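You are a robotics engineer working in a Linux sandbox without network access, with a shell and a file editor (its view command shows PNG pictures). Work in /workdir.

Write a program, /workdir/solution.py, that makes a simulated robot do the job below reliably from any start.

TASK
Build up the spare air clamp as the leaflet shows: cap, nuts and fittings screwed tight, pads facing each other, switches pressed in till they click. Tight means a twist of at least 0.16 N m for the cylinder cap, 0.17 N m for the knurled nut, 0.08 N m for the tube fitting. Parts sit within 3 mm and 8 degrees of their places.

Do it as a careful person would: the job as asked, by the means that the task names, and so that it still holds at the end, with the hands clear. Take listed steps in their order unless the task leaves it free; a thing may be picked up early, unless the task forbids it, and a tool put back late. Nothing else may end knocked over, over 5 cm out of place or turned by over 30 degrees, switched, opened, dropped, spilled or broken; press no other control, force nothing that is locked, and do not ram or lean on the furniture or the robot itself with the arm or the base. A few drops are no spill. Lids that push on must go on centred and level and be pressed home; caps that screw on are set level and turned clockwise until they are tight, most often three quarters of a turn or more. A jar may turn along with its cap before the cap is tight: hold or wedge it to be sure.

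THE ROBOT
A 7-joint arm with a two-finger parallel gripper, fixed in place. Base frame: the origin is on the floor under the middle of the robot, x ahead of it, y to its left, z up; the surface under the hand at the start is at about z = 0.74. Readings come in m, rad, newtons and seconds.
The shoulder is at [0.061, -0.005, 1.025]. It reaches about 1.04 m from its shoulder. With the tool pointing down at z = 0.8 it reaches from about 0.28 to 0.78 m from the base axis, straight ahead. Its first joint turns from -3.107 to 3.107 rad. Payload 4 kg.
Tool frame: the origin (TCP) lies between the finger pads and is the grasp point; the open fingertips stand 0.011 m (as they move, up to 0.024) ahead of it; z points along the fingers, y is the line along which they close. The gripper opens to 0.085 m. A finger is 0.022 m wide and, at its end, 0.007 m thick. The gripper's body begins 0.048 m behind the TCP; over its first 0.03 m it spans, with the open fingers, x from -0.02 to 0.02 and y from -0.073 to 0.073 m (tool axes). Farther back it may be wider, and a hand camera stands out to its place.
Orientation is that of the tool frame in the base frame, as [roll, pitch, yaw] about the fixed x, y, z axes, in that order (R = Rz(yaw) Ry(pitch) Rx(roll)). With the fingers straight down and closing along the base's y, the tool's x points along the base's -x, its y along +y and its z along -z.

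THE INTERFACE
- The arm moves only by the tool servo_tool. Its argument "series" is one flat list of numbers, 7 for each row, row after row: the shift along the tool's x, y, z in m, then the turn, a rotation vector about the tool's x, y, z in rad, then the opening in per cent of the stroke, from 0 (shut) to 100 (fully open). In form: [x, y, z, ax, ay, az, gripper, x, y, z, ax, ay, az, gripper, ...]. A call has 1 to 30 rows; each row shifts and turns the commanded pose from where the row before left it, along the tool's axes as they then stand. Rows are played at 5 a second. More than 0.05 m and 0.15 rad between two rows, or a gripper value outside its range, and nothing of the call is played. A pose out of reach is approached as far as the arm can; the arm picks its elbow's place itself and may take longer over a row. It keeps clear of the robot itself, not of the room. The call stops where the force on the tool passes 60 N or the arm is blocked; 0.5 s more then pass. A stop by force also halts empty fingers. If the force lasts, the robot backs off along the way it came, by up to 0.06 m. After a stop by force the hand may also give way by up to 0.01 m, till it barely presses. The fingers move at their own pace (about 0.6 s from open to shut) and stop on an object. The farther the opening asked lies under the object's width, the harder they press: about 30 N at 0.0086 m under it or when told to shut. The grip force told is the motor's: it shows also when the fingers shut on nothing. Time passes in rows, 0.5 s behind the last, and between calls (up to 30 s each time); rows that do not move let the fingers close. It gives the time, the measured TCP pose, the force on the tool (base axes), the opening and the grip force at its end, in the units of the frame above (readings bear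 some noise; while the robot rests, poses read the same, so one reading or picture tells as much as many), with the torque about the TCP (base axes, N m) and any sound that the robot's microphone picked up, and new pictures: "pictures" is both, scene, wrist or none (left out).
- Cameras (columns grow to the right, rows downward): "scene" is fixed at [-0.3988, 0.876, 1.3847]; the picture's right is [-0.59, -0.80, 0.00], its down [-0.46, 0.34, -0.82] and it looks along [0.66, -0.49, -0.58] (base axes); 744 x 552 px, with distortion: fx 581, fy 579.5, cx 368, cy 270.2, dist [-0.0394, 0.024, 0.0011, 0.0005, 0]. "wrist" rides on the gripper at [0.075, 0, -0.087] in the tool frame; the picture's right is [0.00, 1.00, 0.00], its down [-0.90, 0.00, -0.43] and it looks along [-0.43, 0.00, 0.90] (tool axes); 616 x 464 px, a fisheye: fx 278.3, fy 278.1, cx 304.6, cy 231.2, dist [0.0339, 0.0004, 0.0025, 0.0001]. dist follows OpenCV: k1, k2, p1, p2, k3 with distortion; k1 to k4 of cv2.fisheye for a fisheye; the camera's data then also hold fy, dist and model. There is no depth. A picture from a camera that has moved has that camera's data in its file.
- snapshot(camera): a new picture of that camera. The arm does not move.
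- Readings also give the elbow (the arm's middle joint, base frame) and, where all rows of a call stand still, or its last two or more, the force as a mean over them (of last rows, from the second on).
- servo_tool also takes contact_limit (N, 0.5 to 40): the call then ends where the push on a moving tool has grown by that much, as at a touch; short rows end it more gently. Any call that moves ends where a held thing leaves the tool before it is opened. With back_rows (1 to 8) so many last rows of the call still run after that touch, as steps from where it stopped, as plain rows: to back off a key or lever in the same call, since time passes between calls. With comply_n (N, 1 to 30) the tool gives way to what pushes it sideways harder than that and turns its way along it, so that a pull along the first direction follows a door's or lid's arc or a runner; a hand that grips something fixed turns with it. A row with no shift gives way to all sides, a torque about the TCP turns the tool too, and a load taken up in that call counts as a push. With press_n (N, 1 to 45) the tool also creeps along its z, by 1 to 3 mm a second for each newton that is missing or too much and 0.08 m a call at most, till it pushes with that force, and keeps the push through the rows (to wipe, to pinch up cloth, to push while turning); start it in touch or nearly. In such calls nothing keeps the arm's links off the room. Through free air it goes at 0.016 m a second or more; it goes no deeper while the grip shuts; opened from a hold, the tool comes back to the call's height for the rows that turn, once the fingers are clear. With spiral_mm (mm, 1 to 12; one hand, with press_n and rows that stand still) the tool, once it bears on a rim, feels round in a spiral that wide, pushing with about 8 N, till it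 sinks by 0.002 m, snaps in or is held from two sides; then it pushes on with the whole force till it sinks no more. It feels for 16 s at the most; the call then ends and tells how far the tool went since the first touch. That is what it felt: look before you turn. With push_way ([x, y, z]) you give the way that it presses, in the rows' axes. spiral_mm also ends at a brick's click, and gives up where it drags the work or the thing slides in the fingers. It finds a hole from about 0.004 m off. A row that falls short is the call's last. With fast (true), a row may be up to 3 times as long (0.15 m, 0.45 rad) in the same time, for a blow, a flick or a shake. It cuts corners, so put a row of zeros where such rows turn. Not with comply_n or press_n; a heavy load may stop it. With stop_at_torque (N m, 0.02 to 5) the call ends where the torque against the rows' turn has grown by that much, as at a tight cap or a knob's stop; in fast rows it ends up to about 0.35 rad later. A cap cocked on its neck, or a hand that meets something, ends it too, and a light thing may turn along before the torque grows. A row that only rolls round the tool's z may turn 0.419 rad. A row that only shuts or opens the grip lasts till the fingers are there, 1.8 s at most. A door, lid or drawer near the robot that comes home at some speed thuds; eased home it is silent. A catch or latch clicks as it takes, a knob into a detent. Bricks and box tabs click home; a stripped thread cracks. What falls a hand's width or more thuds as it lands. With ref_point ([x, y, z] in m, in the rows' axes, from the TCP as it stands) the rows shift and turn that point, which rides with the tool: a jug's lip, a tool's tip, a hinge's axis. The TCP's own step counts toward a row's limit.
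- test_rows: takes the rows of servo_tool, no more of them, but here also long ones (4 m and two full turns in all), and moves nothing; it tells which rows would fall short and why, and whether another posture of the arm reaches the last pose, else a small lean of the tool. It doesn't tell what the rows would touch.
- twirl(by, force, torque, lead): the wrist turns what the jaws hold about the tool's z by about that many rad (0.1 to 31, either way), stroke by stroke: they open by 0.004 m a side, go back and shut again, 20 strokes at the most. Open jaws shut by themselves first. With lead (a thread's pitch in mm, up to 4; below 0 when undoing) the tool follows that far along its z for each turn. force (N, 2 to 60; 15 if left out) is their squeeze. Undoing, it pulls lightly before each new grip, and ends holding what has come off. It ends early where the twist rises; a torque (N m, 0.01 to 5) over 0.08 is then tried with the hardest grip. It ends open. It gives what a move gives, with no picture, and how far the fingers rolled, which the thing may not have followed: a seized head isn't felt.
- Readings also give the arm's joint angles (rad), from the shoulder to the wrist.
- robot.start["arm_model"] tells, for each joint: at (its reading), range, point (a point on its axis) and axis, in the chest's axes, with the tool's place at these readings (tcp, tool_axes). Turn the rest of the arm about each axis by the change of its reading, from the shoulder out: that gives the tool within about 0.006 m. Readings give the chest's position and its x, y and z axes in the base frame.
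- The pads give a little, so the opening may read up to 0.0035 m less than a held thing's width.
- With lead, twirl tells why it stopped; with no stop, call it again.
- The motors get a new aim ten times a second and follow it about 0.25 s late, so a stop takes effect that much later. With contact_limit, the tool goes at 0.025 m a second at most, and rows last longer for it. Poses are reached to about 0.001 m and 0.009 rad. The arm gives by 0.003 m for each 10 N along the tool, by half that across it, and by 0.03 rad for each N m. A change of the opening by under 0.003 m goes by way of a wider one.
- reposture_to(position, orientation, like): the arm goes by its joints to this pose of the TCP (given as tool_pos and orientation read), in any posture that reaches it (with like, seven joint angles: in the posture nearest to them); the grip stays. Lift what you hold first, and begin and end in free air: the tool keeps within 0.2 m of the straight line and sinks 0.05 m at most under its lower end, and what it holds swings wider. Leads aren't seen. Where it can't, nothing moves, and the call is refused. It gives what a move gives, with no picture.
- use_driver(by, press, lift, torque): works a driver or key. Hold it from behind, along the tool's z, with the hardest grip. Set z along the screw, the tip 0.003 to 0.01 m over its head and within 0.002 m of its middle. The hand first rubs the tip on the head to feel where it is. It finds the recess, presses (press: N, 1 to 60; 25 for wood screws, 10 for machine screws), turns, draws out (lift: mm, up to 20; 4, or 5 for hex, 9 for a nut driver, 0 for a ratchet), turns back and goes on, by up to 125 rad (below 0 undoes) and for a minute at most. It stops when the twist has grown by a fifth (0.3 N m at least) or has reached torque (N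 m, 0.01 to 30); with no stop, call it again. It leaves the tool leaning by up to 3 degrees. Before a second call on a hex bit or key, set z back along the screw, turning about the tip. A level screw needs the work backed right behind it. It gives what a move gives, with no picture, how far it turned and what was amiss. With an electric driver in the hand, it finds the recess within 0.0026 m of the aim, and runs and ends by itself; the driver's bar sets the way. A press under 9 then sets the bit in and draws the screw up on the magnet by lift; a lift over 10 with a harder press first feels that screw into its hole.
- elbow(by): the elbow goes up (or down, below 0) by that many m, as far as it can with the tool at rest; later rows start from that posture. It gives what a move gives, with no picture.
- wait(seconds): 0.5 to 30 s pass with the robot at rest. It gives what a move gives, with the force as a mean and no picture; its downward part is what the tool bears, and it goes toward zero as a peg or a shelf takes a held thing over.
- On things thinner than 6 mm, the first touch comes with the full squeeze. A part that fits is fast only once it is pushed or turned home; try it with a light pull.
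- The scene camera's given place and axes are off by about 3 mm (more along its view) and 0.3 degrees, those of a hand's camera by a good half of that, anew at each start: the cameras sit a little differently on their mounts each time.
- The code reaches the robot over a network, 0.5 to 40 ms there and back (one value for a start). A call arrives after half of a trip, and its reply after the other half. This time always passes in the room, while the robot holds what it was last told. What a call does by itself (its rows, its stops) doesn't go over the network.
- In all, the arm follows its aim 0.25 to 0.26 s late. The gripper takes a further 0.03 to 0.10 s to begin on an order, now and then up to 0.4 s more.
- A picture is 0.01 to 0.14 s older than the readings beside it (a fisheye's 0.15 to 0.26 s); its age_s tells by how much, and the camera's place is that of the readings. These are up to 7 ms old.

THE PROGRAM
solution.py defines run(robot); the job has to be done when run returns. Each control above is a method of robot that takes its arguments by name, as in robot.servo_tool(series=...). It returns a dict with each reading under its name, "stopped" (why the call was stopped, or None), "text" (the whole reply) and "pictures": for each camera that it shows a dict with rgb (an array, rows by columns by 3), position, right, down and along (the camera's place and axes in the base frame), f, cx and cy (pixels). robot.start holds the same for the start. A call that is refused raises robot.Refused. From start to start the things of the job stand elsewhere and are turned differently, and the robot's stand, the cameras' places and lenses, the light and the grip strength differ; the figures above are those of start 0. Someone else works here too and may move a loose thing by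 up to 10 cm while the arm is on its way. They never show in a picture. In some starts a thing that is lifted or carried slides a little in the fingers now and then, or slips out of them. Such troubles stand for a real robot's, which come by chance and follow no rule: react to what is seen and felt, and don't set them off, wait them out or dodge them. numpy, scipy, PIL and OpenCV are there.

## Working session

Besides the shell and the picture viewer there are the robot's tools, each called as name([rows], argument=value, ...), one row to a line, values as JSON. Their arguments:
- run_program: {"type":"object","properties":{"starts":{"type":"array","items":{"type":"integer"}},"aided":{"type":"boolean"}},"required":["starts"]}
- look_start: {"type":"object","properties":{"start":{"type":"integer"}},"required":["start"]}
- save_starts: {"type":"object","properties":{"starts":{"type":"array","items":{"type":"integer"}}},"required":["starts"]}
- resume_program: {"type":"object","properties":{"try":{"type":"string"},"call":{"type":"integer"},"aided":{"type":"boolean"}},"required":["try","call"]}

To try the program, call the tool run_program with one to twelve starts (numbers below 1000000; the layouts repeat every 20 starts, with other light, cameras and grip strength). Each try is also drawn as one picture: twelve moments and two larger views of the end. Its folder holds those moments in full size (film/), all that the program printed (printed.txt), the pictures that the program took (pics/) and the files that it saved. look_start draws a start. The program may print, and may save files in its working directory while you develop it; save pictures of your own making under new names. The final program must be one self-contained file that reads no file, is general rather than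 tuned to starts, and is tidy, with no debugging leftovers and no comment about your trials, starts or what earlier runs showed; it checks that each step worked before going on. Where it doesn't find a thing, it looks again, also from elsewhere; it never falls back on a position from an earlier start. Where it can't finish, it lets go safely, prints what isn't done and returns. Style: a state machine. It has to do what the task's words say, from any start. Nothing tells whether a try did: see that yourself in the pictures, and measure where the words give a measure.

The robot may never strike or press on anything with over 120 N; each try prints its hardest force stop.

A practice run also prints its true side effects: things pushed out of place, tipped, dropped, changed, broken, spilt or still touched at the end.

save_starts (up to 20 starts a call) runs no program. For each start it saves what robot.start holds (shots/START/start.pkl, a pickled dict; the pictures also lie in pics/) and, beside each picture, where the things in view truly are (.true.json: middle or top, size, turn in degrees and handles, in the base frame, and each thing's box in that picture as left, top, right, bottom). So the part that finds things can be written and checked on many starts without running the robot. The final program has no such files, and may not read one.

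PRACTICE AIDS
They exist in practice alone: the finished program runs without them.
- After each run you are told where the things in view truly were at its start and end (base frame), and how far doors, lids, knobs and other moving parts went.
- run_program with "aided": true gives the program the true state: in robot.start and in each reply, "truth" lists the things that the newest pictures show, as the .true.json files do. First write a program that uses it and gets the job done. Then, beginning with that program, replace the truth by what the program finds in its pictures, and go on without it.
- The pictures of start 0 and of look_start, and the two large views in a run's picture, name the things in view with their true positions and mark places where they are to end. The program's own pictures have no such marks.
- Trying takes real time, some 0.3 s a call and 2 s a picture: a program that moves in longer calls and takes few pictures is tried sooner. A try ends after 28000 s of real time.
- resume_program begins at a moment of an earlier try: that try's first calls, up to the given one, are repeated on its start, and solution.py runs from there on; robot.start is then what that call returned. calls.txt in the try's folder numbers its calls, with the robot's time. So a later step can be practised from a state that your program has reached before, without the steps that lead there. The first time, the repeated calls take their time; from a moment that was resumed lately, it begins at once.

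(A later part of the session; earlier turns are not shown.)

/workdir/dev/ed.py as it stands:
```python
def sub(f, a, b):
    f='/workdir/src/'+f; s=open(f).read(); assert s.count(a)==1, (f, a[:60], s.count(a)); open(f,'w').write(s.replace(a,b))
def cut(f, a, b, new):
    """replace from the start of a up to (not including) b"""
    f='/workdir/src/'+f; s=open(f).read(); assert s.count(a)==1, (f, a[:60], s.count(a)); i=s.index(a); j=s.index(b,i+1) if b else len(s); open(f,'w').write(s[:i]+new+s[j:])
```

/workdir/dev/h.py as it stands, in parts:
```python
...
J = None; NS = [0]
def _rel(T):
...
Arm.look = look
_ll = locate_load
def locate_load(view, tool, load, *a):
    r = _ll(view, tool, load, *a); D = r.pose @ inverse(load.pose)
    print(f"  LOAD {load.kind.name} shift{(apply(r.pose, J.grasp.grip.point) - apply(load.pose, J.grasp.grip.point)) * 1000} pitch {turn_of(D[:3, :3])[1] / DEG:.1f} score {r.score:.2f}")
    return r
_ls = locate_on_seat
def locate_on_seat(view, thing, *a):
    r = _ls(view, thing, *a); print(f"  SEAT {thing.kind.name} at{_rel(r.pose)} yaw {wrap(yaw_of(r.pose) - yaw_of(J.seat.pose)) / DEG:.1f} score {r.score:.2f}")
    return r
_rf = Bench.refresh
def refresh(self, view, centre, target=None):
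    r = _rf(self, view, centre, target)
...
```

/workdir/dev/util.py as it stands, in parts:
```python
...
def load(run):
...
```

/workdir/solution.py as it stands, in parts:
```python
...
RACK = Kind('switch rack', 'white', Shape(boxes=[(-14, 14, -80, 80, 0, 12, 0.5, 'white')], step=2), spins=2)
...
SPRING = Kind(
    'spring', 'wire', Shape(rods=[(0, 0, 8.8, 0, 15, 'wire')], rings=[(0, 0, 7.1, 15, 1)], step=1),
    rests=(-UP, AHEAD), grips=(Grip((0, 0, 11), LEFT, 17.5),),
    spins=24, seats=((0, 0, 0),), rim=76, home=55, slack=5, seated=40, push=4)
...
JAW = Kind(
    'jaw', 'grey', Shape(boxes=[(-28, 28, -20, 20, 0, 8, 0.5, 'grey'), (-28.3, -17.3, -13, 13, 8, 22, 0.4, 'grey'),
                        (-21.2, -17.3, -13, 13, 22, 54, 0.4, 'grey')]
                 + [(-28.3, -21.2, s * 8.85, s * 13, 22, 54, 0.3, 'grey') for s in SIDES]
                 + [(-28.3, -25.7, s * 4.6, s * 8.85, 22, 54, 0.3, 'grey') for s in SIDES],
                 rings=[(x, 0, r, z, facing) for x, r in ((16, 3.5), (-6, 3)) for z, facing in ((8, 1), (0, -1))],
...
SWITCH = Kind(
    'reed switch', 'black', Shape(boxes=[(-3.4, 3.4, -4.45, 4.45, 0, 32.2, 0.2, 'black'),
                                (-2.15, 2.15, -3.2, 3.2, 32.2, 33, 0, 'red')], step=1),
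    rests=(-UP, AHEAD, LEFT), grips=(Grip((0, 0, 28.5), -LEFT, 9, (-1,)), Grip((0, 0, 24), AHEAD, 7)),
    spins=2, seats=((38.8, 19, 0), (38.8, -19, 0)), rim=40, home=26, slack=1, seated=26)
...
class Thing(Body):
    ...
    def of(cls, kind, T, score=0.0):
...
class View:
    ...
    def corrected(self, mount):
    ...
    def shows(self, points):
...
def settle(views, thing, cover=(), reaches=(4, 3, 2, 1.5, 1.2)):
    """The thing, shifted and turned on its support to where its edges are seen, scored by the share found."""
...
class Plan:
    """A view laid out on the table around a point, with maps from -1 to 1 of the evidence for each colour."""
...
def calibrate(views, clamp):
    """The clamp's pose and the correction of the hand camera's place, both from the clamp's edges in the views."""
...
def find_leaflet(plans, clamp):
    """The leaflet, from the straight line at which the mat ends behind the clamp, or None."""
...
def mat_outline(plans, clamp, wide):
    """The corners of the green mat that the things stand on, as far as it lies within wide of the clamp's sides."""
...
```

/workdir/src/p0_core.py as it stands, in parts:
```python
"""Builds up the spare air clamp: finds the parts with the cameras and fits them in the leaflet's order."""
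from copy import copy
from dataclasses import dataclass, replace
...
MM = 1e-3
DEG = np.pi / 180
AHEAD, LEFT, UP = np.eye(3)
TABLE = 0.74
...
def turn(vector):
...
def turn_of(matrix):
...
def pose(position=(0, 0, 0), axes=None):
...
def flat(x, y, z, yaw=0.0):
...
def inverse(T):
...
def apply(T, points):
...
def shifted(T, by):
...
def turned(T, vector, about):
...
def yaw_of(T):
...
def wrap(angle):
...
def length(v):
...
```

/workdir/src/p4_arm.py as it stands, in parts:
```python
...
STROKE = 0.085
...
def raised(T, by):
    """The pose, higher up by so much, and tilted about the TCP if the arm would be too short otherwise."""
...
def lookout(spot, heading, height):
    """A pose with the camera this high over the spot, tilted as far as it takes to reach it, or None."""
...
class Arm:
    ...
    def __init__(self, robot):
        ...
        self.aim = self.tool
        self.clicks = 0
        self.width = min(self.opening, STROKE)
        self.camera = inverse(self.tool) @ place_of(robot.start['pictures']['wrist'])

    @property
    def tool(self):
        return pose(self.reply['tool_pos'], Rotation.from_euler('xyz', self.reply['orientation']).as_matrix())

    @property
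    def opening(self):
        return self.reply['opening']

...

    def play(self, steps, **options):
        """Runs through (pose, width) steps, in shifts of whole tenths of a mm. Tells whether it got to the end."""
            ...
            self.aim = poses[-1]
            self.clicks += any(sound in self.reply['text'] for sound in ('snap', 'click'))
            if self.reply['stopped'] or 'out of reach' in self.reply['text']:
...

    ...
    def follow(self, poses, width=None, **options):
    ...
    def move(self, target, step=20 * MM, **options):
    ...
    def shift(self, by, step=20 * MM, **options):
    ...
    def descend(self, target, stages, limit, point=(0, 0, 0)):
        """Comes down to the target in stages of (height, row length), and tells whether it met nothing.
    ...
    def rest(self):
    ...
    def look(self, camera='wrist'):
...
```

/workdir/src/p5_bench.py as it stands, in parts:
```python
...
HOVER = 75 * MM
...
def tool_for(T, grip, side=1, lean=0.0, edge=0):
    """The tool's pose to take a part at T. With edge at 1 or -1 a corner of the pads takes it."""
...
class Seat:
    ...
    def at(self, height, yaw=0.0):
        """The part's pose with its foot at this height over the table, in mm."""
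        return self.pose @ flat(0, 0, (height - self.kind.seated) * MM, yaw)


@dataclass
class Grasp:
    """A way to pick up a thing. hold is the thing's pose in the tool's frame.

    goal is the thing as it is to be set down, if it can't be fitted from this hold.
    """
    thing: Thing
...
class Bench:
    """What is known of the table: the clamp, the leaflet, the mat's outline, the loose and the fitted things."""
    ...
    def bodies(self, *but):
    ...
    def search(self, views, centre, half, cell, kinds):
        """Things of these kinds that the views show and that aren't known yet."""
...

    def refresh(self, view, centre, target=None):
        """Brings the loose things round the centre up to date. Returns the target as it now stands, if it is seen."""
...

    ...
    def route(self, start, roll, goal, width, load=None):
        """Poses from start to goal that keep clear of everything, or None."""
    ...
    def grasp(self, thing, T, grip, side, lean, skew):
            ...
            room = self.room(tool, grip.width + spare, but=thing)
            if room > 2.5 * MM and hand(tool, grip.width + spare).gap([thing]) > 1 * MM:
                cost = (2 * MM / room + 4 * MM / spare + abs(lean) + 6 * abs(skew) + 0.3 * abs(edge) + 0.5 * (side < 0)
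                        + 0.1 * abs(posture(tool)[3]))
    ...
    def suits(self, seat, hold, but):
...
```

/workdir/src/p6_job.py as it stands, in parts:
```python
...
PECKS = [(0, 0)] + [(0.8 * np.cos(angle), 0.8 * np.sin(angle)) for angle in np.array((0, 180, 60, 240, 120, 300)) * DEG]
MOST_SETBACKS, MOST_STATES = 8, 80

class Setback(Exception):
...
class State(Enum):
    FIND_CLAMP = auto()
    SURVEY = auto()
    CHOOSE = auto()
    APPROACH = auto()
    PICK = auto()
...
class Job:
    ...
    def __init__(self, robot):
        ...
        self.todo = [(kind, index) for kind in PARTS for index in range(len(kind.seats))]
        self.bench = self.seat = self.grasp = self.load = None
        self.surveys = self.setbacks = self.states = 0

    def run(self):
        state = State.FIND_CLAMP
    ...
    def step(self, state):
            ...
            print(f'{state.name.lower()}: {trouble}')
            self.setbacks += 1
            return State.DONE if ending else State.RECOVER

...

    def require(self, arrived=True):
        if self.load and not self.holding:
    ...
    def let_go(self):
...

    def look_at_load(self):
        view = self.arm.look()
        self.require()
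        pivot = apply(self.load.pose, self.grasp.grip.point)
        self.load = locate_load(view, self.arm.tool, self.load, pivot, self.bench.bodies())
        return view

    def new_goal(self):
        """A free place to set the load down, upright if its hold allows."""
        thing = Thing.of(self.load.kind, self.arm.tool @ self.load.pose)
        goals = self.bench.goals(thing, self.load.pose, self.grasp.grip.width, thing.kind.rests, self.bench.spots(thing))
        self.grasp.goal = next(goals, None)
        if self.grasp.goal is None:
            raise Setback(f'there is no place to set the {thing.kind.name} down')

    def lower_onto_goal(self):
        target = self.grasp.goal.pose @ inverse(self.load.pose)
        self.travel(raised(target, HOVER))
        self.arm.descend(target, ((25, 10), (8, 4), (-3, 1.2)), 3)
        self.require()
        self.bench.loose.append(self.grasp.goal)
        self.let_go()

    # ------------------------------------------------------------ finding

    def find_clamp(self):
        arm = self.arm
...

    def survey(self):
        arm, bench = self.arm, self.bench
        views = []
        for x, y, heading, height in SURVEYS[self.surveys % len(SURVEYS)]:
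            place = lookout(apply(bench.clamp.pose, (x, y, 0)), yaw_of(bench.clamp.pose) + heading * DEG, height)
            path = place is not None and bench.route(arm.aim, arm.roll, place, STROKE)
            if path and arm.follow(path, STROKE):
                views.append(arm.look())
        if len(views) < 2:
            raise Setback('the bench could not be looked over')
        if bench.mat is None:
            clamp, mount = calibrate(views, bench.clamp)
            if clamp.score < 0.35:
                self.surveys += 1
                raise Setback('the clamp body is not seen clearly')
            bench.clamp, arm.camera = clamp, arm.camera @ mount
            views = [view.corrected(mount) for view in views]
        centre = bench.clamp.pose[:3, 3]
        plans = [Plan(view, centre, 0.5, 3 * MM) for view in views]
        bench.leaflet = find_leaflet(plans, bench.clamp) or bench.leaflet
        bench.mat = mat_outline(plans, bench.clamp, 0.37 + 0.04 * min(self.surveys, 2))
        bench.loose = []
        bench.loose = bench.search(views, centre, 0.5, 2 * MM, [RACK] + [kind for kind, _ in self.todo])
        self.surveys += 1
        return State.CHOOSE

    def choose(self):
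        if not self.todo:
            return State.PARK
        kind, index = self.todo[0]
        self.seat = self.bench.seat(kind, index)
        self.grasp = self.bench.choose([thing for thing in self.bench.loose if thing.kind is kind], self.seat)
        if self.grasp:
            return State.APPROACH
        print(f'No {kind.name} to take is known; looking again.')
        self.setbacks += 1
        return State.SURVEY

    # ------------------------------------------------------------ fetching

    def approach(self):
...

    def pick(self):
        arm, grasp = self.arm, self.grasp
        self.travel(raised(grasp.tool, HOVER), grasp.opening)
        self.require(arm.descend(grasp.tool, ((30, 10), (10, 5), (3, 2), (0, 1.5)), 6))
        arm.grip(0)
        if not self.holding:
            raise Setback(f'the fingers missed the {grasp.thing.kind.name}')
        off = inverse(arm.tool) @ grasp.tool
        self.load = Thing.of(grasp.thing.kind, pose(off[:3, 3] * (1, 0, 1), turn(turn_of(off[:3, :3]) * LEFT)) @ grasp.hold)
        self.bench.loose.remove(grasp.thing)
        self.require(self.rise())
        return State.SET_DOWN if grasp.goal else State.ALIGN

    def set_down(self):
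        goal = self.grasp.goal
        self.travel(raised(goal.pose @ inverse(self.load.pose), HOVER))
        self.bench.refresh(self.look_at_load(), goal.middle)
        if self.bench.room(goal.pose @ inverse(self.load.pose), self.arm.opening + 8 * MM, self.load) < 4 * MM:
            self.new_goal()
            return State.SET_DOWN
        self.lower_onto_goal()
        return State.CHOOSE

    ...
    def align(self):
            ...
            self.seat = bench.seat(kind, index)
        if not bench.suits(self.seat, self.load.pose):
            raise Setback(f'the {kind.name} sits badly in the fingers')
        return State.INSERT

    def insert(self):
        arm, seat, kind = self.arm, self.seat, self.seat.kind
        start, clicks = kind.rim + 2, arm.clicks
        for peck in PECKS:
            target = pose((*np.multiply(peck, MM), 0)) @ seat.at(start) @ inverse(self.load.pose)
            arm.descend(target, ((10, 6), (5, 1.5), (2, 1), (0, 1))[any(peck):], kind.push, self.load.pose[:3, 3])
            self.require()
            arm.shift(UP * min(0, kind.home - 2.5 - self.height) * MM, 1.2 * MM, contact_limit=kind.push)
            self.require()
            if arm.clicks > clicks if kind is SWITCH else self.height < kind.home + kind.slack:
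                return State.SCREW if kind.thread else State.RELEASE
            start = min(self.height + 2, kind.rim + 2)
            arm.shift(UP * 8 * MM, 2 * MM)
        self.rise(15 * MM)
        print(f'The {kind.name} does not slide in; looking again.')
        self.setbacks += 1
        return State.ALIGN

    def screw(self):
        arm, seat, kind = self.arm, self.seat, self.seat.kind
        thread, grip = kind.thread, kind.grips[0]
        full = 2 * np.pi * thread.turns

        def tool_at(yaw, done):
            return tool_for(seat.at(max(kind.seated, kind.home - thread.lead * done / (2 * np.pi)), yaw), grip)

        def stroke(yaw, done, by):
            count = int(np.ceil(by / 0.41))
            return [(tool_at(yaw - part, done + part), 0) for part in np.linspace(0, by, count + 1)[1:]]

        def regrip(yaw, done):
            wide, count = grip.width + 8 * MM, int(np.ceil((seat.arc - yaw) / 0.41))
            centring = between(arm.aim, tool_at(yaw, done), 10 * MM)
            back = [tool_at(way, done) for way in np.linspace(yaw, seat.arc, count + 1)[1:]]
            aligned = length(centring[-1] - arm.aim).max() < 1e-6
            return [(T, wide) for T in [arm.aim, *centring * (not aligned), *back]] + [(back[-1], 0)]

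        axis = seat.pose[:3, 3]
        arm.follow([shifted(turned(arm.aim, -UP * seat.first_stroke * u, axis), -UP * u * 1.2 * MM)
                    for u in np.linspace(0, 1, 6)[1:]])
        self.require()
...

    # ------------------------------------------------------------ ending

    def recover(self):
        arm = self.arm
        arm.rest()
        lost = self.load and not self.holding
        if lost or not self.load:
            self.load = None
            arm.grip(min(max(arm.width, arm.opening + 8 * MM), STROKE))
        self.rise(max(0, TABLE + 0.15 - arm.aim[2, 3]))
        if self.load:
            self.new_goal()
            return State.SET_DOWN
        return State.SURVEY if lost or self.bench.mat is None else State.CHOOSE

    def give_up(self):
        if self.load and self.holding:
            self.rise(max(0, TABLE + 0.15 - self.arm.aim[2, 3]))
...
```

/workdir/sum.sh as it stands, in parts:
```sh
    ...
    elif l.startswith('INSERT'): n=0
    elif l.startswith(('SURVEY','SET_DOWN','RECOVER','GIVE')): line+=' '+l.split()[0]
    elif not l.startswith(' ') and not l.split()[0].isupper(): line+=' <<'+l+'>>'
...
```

```bash
cd /workdir && python3 - <<'E'
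exec(open('/workdir/dev/ed.py').read())
f='p6_job.py'
sub(f,"MOST_SETBACKS, MOST_STATES = 8, 80","MOST_SETBACKS, MOST_STATES = 12, 120")
sub(f,"    SURVEY = auto()\n","    SURVEY = auto()\n    INSPECT = auto()\n")
sub(f,"""        self.surveys = self.setbacks = self.states = 0
""","""        self.surveys = self.setbacks = self.states = 0
        self.seat_touched = False
""")
cut(f,"    def look_at_load","    def new_goal",'''    def look_at_load(self):
        view = self.arm.look()
        self.require()
        self.load = locate_load(view, self.arm.tool, self.load, self.bench.bodies())
        return view

    def look_from(self, spot, heading, height):
        """A view of a spot from above, with the heading given in the clamp's frame. None if there is no way there."""
        arm = self.arm
        place = lookout(spot, yaw_of(self.bench.clamp.pose) + heading * DEG, height)
        path = place is not None and self.bench.route(arm.aim, arm.roll, place, STROKE)
        return arm.look() if path and arm.follow(path, STROKE) else None

    def look_at_seat(self, heights):
        """The part on its seat, sought from two sides, or None."""
        views = filter(None, (self.look_from(self.seat.pose[:3, 3], heading, 0.2) for heading in (150, 210)))
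        return next(filter(None, (self.bench.on_seat(view, self.seat, heights) for view in views)), None)

    def push_home(self):
        """Pushes the load down into its seat. Tells whether it got there."""
        kind = self.seat.kind
        self.arm.shift(UP * min(0, kind.home - 2.5 - self.height) * MM, 1.2 * MM, contact_limit=kind.push)
        self.require()
        return self.arm.clicked if kind is SWITCH else self.height < kind.home + kind.slack

''')
cut(f,"    def survey(self)","    # ------------------------------------------------------------ fetching",'''    def survey(self):
        arm, bench = self.arm, self.bench
        places = SURVEYS[self.surveys % len(SURVEYS)]
        self.surveys += 1
        views = [self.look_from(apply(bench.clamp.pose, (x, y, 0)), heading, height) for x, y, heading, height in places]
        views = list(filter(None, views))
        if len(views) < 2:
            raise Setback('the bench could not be looked over')
        if bench.mat is None:
            clamp, mount = calibrate(views, bench.clamp)
            if clamp.score < 0.35:
                raise Setback('the clamp body is not seen clearly')
            bench.clamp, arm.camera = clamp, arm.camera @ mount
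            views = [view.corrected(mount) for view in views]
        bench.take_stock(views, [RACK] + [kind for kind, _ in self.todo], 0.33 + 0.04 * min(self.surveys, 3))
        return State.INSPECT if self.seat_touched and self.lacking else State.CHOOSE

    def inspect(self):
        """A part that was lost over its seat may have come to rest there."""
        kind = self.seat.kind
        self.seat_touched = False
        seen = self.look_at_seat([kind.seated] if kind is SPRING else np.arange(kind.seated, kind.rim + 2, 4))
        if seen and kind is SPRING:
            return State.CHECK
        self.bench.loose += [seen] if seen else []
        return State.CHOOSE

    def choose(self):
        if not self.todo:
            return State.PARK
        kind, index = self.todo[0]
        self.seat = self.bench.seat(kind, index)
        things = [thing for thing in self.bench.loose if thing.kind is kind]
        self.grasp = self.bench.choose([thing for thing in things if self.seat.bears(thing)] or things, self.seat)
        if self.grasp and not (self.lacking and self.surveys < len(SURVEYS)):
            return State.APPROACH
        print(f'A {kind.name} is missing or out of reach; looking again.')
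        self.setbacks += 1
        return State.SURVEY

''')
sub(f,'''    def require(self, arrived=True):''','''    @property
    def lacking(self):
        """Whether fewer parts of the present kind are known than are still to be fitted."""
        kind = self.todo[0][0]
        return sum(thing.kind is kind for thing in self.bench.loose) < sum(other is kind for other, _ in self.todo)

    def require(self, arrived=True):''')
cut(f,"    def pick(self)","    def set_down",'''    def pick(self):
        arm, grasp, thing = self.arm, self.grasp, self.grasp.thing
        self.travel(raised(grasp.tool, HOVER), grasp.opening)
        self.bench.loose.remove(thing)
        self.surveys = 0
        self.require(arm.descend(grasp.tool, ((30, 10), (10, 5), (3, 2), (0, 1.5)), 6))
        arm.grip(0)
        if not self.holding:
            raise Setback(f'the fingers missed the {thing.kind.name}')
        if thing.kind is SWITCH and abs(arm.opening - grasp.grip.width) > 1.1 * MM:
            self.bench.loose.append(Thing.of(SWITCH, thing.pose @ flat(0, 0, 0, np.pi / 2)))
            self.let_go()
            return State.CHOOSE
        off = inverse(arm.tool) @ grasp.tool
        self.load = Thing.of(thing.kind, pose(off[:3, 3] * (1, 0, 1), turn(turn_of(off[:3, :3]) * LEFT)) @ grasp.hold)
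        self.seat_touched = True
        if self.seat.bears(thing) and self.push_home():
            return State.SCREW if thing.kind.thread else State.RELEASE
        self.require(self.rise())
        return State.SET_DOWN if grasp.goal else State.ALIGN

''')
sub(f,'''        if not bench.suits(self.seat, self.load.pose):
            raise Setback(f'the {kind.name} sits badly in the fingers')
''','')
cut(f,"    def insert(self)","    # ------------------------------------------------------------ ending",'''    def insert(self):
        arm, seat, kind = self.arm, self.seat, self.seat.kind
        start, arm.clicked = kind.rim + 2, False
        for peck in PECKS:
            target = pose((*np.multiply(peck, MM), 0)) @ seat.at(start) @ inverse(self.load.pose)
            arm.descend(target, ((10, 6), (5, 1.5), (2, 1), (0, 1))[any(peck):], kind.push, self.load.pose[:3, 3])
            self.require()
            if self.push_home():
                return State.SCREW if kind.thread else State.RELEASE
            start = min(self.height + 2, kind.rim + 2)
            arm.shift(UP * 8 * MM, 2 * MM)
        raise Setback(f'the {kind.name} does not slide in')

    def screw(self):
        """Runs the part down its thread in long strokes, then tightens it in short ones till the twist shows."""
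        arm, seat, kind = self.arm, self.seat, self.seat.kind
        thread, grip = kind.thread, kind.grips[0]
        full = 2 * np.pi * thread.turns

        def tool_at(yaw, done):
            return tool_for(seat.at(max(kind.seated, kind.home - thread.lead * done / (2 * np.pi)), yaw), grip)

        def stroke(yaw, done, by):
            count = int(np.ceil(by / 0.41))
            return [(tool_at(yaw - part, done + part), 0) for part in np.linspace(0, by, count + 1)[1:]]

        def regrip(yaw, done):
            count = int(np.ceil((seat.arc - yaw) / 0.41))
            back = [tool_at(way, done) for way in np.linspace(yaw, seat.arc, count + 1)[1:]]
            return [(T, grip.width + 8 * MM) for T in [arm.aim, *back]] + [(back[-1], 0)]

        def twist(steps):
            self.require(arm.play(steps))
            return arm.reply['ft_torque'][2]

        yaw, done = -seat.first_stroke, seat.first_stroke
        twist([(shifted(turned(arm.aim, UP * yaw * u, seat.pose[:3, 3]), -UP * u * 1.2 * MM), 0)
               for u in np.linspace(0, 1, 6)[1:]])
        arm.grip(grip.width + 8 * MM)
        arm.move(tool_at(yaw, done), 10 * MM)
        while done < full - 1.3:
            by = min(2 * seat.arc, full - 1.2 - done)
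            felt = twist(regrip(yaw, done) + stroke(seat.arc, done, by))
            yaw, done = seat.arc - by, done + by
            if felt > thread.tight + 0.06:
                break
        twists = np.zeros(0)
        while done < full + 4 * np.pi:
            steps = []
            if yaw - 0.17 < -seat.arc:
                steps, yaw = regrip(yaw, done), seat.arc
            twists = np.append(twists, twist(steps + stroke(yaw, done, 0.17)))[-12:]
            yaw, done = yaw - 0.17, done + 0.17
            if (twists > thread.tight + 0.04).sum() >= 3 or (twists > thread.tight + 0.01).sum() >= 7:
                return State.RELEASE
        raise Setback(f'the {kind.name} does not get tight')

    def release(self):
        self.let_go()
        return State.CHECK

    def check(self):
        kind, heights = self.seat.kind, [self.seat.kind.seated]
        seen = self.bench.on_seat(self.arm.look(), self.seat, heights)
        if not self.seat.is_filled_by(seen):
            seen = self.look_at_seat(heights)
        if not self.seat.is_filled_by(seen):
            raise Setback(f'the {kind.name} is not seen in its place')
        T = shifted(seen.pose, UP * (self.seat.pose - seen.pose)[2, 3]) if kind is JAW else self.seat.pose
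        self.bench.fitted[self.todo.pop(0)] = Thing.of(kind, T)
        self.setbacks = self.states = 0
        self.seat_touched = False
        return State.CHOOSE

''')
cut(f,"    def recover(self)","    def give_up",'''    def recover(self):
        """Gets the hand free and up. A part that is still held is taken back to the table for a new grip."""
        arm = self.arm
        arm.rest()
        if self.load and (not self.holding or self.failed is State.SCREW):
            self.load = None
        if not self.load:
            arm.grip(min(max(arm.width, arm.opening + 8 * MM), STROKE))
        self.rise(max(0, TABLE + 0.15 - arm.aim[2, 3]))
        if not self.load:
            return State.SURVEY
        self.new_goal()
        return State.SET_DOWN

''')
sub(f,"            self.setbacks += 1\n            return State.DONE","            self.setbacks, self.failed = self.setbacks + 1, state\n            return State.DONE")
sub(f,"self.bench = self.seat = self.grasp = self.load = None","self.bench = self.seat = self.grasp = self.load = self.failed = None")
f='p4_arm.py'
sub(f,"        self.clicks = 0\n","        self.clicked = False\n")
sub(f,"self.clicks += any(","self.clicked |= any(")
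f='p5_bench.py'
sub(f,'''        return self.pose @ flat(0, 0, (height - self.kind.seated) * MM, yaw)
''','''        return self.pose @ flat(0, 0, (height - self.kind.seated) * MM, yaw)

    def bears(self, thing):
        """Whether the thing stands in or on the seat."""
        return thing.upright and length((thing.pose - self.pose)[:2, 3]) < 3 * MM

    def is_filled_by(self, thing):
        return bool(thing) and self.bears(thing) and abs((thing.pose - self.pose)[2, 3]) < 3 * MM
''')
sub(f,'''    def refresh(self, view''','''    def take_stock(self, views, kinds, wide):
        """Finds the leaflet, the mat within wide of the clamp, and the loose things of these kinds."""
        centre = self.clamp.pose[:3, 3]
        plans = [Plan(view, centre, 0.5, 3 * MM) for view in views]
        self.leaflet = find_leaflet(plans, self.clamp) or self.leaflet
        self.mat = mat_outline(plans, self.clamp, wide)
        seen = [settle(views, thing, self.bodies(thing)) for thing in self.loose]
        self.loose = [thing for thing in seen if thing.score > 0.5]
        missing = Counter(kinds) - Counter(thing.kind for thing in self.loose)
        self.loose += self.search(views, centre, 0.5, 2 * MM, list(missing.elements()))

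    def refresh(self, view''')
sub(f,"if room > 2.5 * MM and hand","if room > 1.5 * MM and hand")
sub(f,"cost = (2 * MM / room +","cost = ((3 * MM / room) ** 2 +")
sub('p0_core.py',"from copy import copy","from collections import Counter\nfrom copy import copy")
s=open('/workdir/dev/h.py').read()
a=s.index('_ll = locate_load'); b=s.index('_rf = Bench.refresh')
s=s[:a]+'''_ll = locate_load
def locate_load(view, tool, load, *a):
    r = _ll(view, tool, load, *a)
    print(f"  LOAD {load.kind.name} shift {(r.pose - load.pose)[0, 3] * 1000:.1f} score {r.score:.2f}")
    return r
_ls = Bench.on_seat
def on_seat(self, view, seat, *a):
    r = _ls(self, view, seat, *a); print(f"  SEAT {seat.kind.name} at" + (f"{_rel(r.pose)} yaw {wrap(yaw_of(r.pose) - yaw_of(J.seat.pose)) / DEG:.1f} score {r.score:.2f}" if r else ' NOT'))
    return r
Bench.on_seat = on_seat
'''+s[b:]
open('/workdir/dev/h.py','w').write(s)
E
sed -i "s/('SURVEY','SET_DOWN','RECOVER','GIVE')/('SURVEY','SET_DOWN','RECOVER','GIVE','INSPECT')/" sum.sh
./mk.sh && python3 -m pyflakes solution.py 2>/dev/null | head; cat dev/t13.py; time python3 dev/t13.py "range(0,20,1)" | cut -c1-220
```

```text
only=1
exec(open('/workdir/dev/t7.py').read())
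def bench_of(n):
    C, G = cal[n]; b = Bench(Thing.of(CLAMP, C)); b.leaflet = Body(LEAFLET, L[n])
    b.mat = apply(C, [(-0.235,-0.37,0),(0.4,-0.37,0),(0.4,0.325,0),(-0.235,0.325,0)])[:, :2]
    b.loose = true_things(n) + [Thing.of(RACK, C @ flat(-0.16,-0.07,0))]
    return b
def rel(b, T): return f"({(apply(inverse(b.clamp.pose), T[:3,3])*1000).round()} h{wrap(tilt_and_heading(T)[1]-yaw_of(b.clamp.pose))/DEG:.0f} l{np.arctan2(-T[2,0], -T[2,2])/DEG:.0f})"
if __name__ != 'lib' and len(sys.argv) > 1:
  for n in eval(sys.argv[1]):
    b = bench_of(n); t0 = time.time(); out = []
    T = lookout(b.clamp.middle * (1,1,0) + UP*TABLE, yaw_of(b.clamp.pose) + np.pi, 0.22)
    for kind in PARTS:
      for i in range(len(kind.seats)):
        seat = b.seat(kind, i)
        if kind.thread and len(sys.argv) > 2: out.append(f'{kind.name} h{wrap(yaw_of(seat.pose)-yaw_of(b.clamp.pose))/DEG:.0f} arc {seat.arc/DEG:.0f}')
        while True:
            t = time.time(); g = b.choose([x for x in b.loose if x.kind is kind], seat)
            if g is None: out.append(f'NO PLAN {kind.name}'); break
            H = raised(g.tool, HOVER)
            if b.route(T, posture(T)[3], H, g.opening) is None: out.append(f'NO ROUTE to {kind.name}')
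            b.loose.remove(g.thing); load = Thing.of(kind, g.hold)
            if g.cost > 1.2 or g.goal: out.append(f'{kind.name} c{g.cost:.1f} {rel(b, g.tool)} {time.time()-t:.0f}s' + (f' -> {rel(b, g.goal.pose @ inverse(g.hold))}' if g.goal else ''))
            T = shifted(g.goal.pose @ inverse(g.hold), UP*HOVER) if g.goal else raised(seat.at(kind.rim) @ inverse(g.hold), (122 - kind.rim) * MM)
            if b.route(H, posture(H)[3], T, g.grip.width, load) is None: out.append(f'NO ROUTE with {kind.name}')
            if g.goal: b.loose.append(g.goal)
            else: break
        b.fitted[kind, i] = Thing.of(kind, seat.pose)
    print(n, round(time.time() - t0), 's', ' | '.join(out), flush=True)
0 12 s jaw c1.3 ([ 77. 206.  57.] h-157 l-15) 1s -> ([ -58. -254.   57.] h140 l-15)
1 10 s 
2 14 s grip pad c0.7 ([ 187. -210.   39.] h-126 l-15) 4s -> ([  36. -197.   39.] h145 l-15)
3 11 s jaw c1.4 ([ 81. 234.  57.] h-122 l-15) 0s | grip pad c0.9 ([ 86. 135.  40.] h-131 l-7) 3s -> ([  38. -240.   40.] h-169 l-8)
4 8 s 
5 9 s 
6 10 s grip pad c3.4 ([ 57. 122.  44.] h-72 l3) 0s | tube fitting c1.6 ([ -80. -162.   26.] h-126 l-45) 3s -> ([-131. -255.   27.] h54 l45)
7 13 s jaw c2.6 ([203. 205.  54.] h-13 l38) 1s -> ([-172.  118.   54.] h-172 l38) | tube fitting c1.6 ([  56. -144.   26.] h-80 l-45) 3s -> ([  43. -218.   27.] h100 l45)
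8 8 s 
9 9 s 
10 10 s jaw c0.6 ([103. 285.  57.] h-148 l-15) 1s -> ([-167.  182.   57.] h-173 l-15)
11 8 s 
12 12 s piston c0.6 ([ 58. 220.  57.] h-144 l-15) 4s -> ([-165.   80.   57.] h179 l-15)
13 12 s tube fitting c1.6 ([ -31. -153.   26.] h-90 l-45) 3s -> ([ -26. -212.   27.] h139 l45)
14 9 s jaw c1.2 ([ 30. 242.  55.] h97 l25) 0s
15 11 s 
16 11 s 
17 19 s cylinder cap c0.9 ([166. 273.  26.] h-179 l-30) 2s -> ([-168.  160.   26.] h177 l-30) | tube fitting c0.8 ([93. 47. 26.] h-178 l-0) 6s -> ([   3. -200.   26.] h178 l-0) | tube fitting c1.6 ([   7. -200.   28.] h1
18 8 s 
19 11 s 
real	3m35.533s
user	3m35.283s
sys	0m0.217s
```

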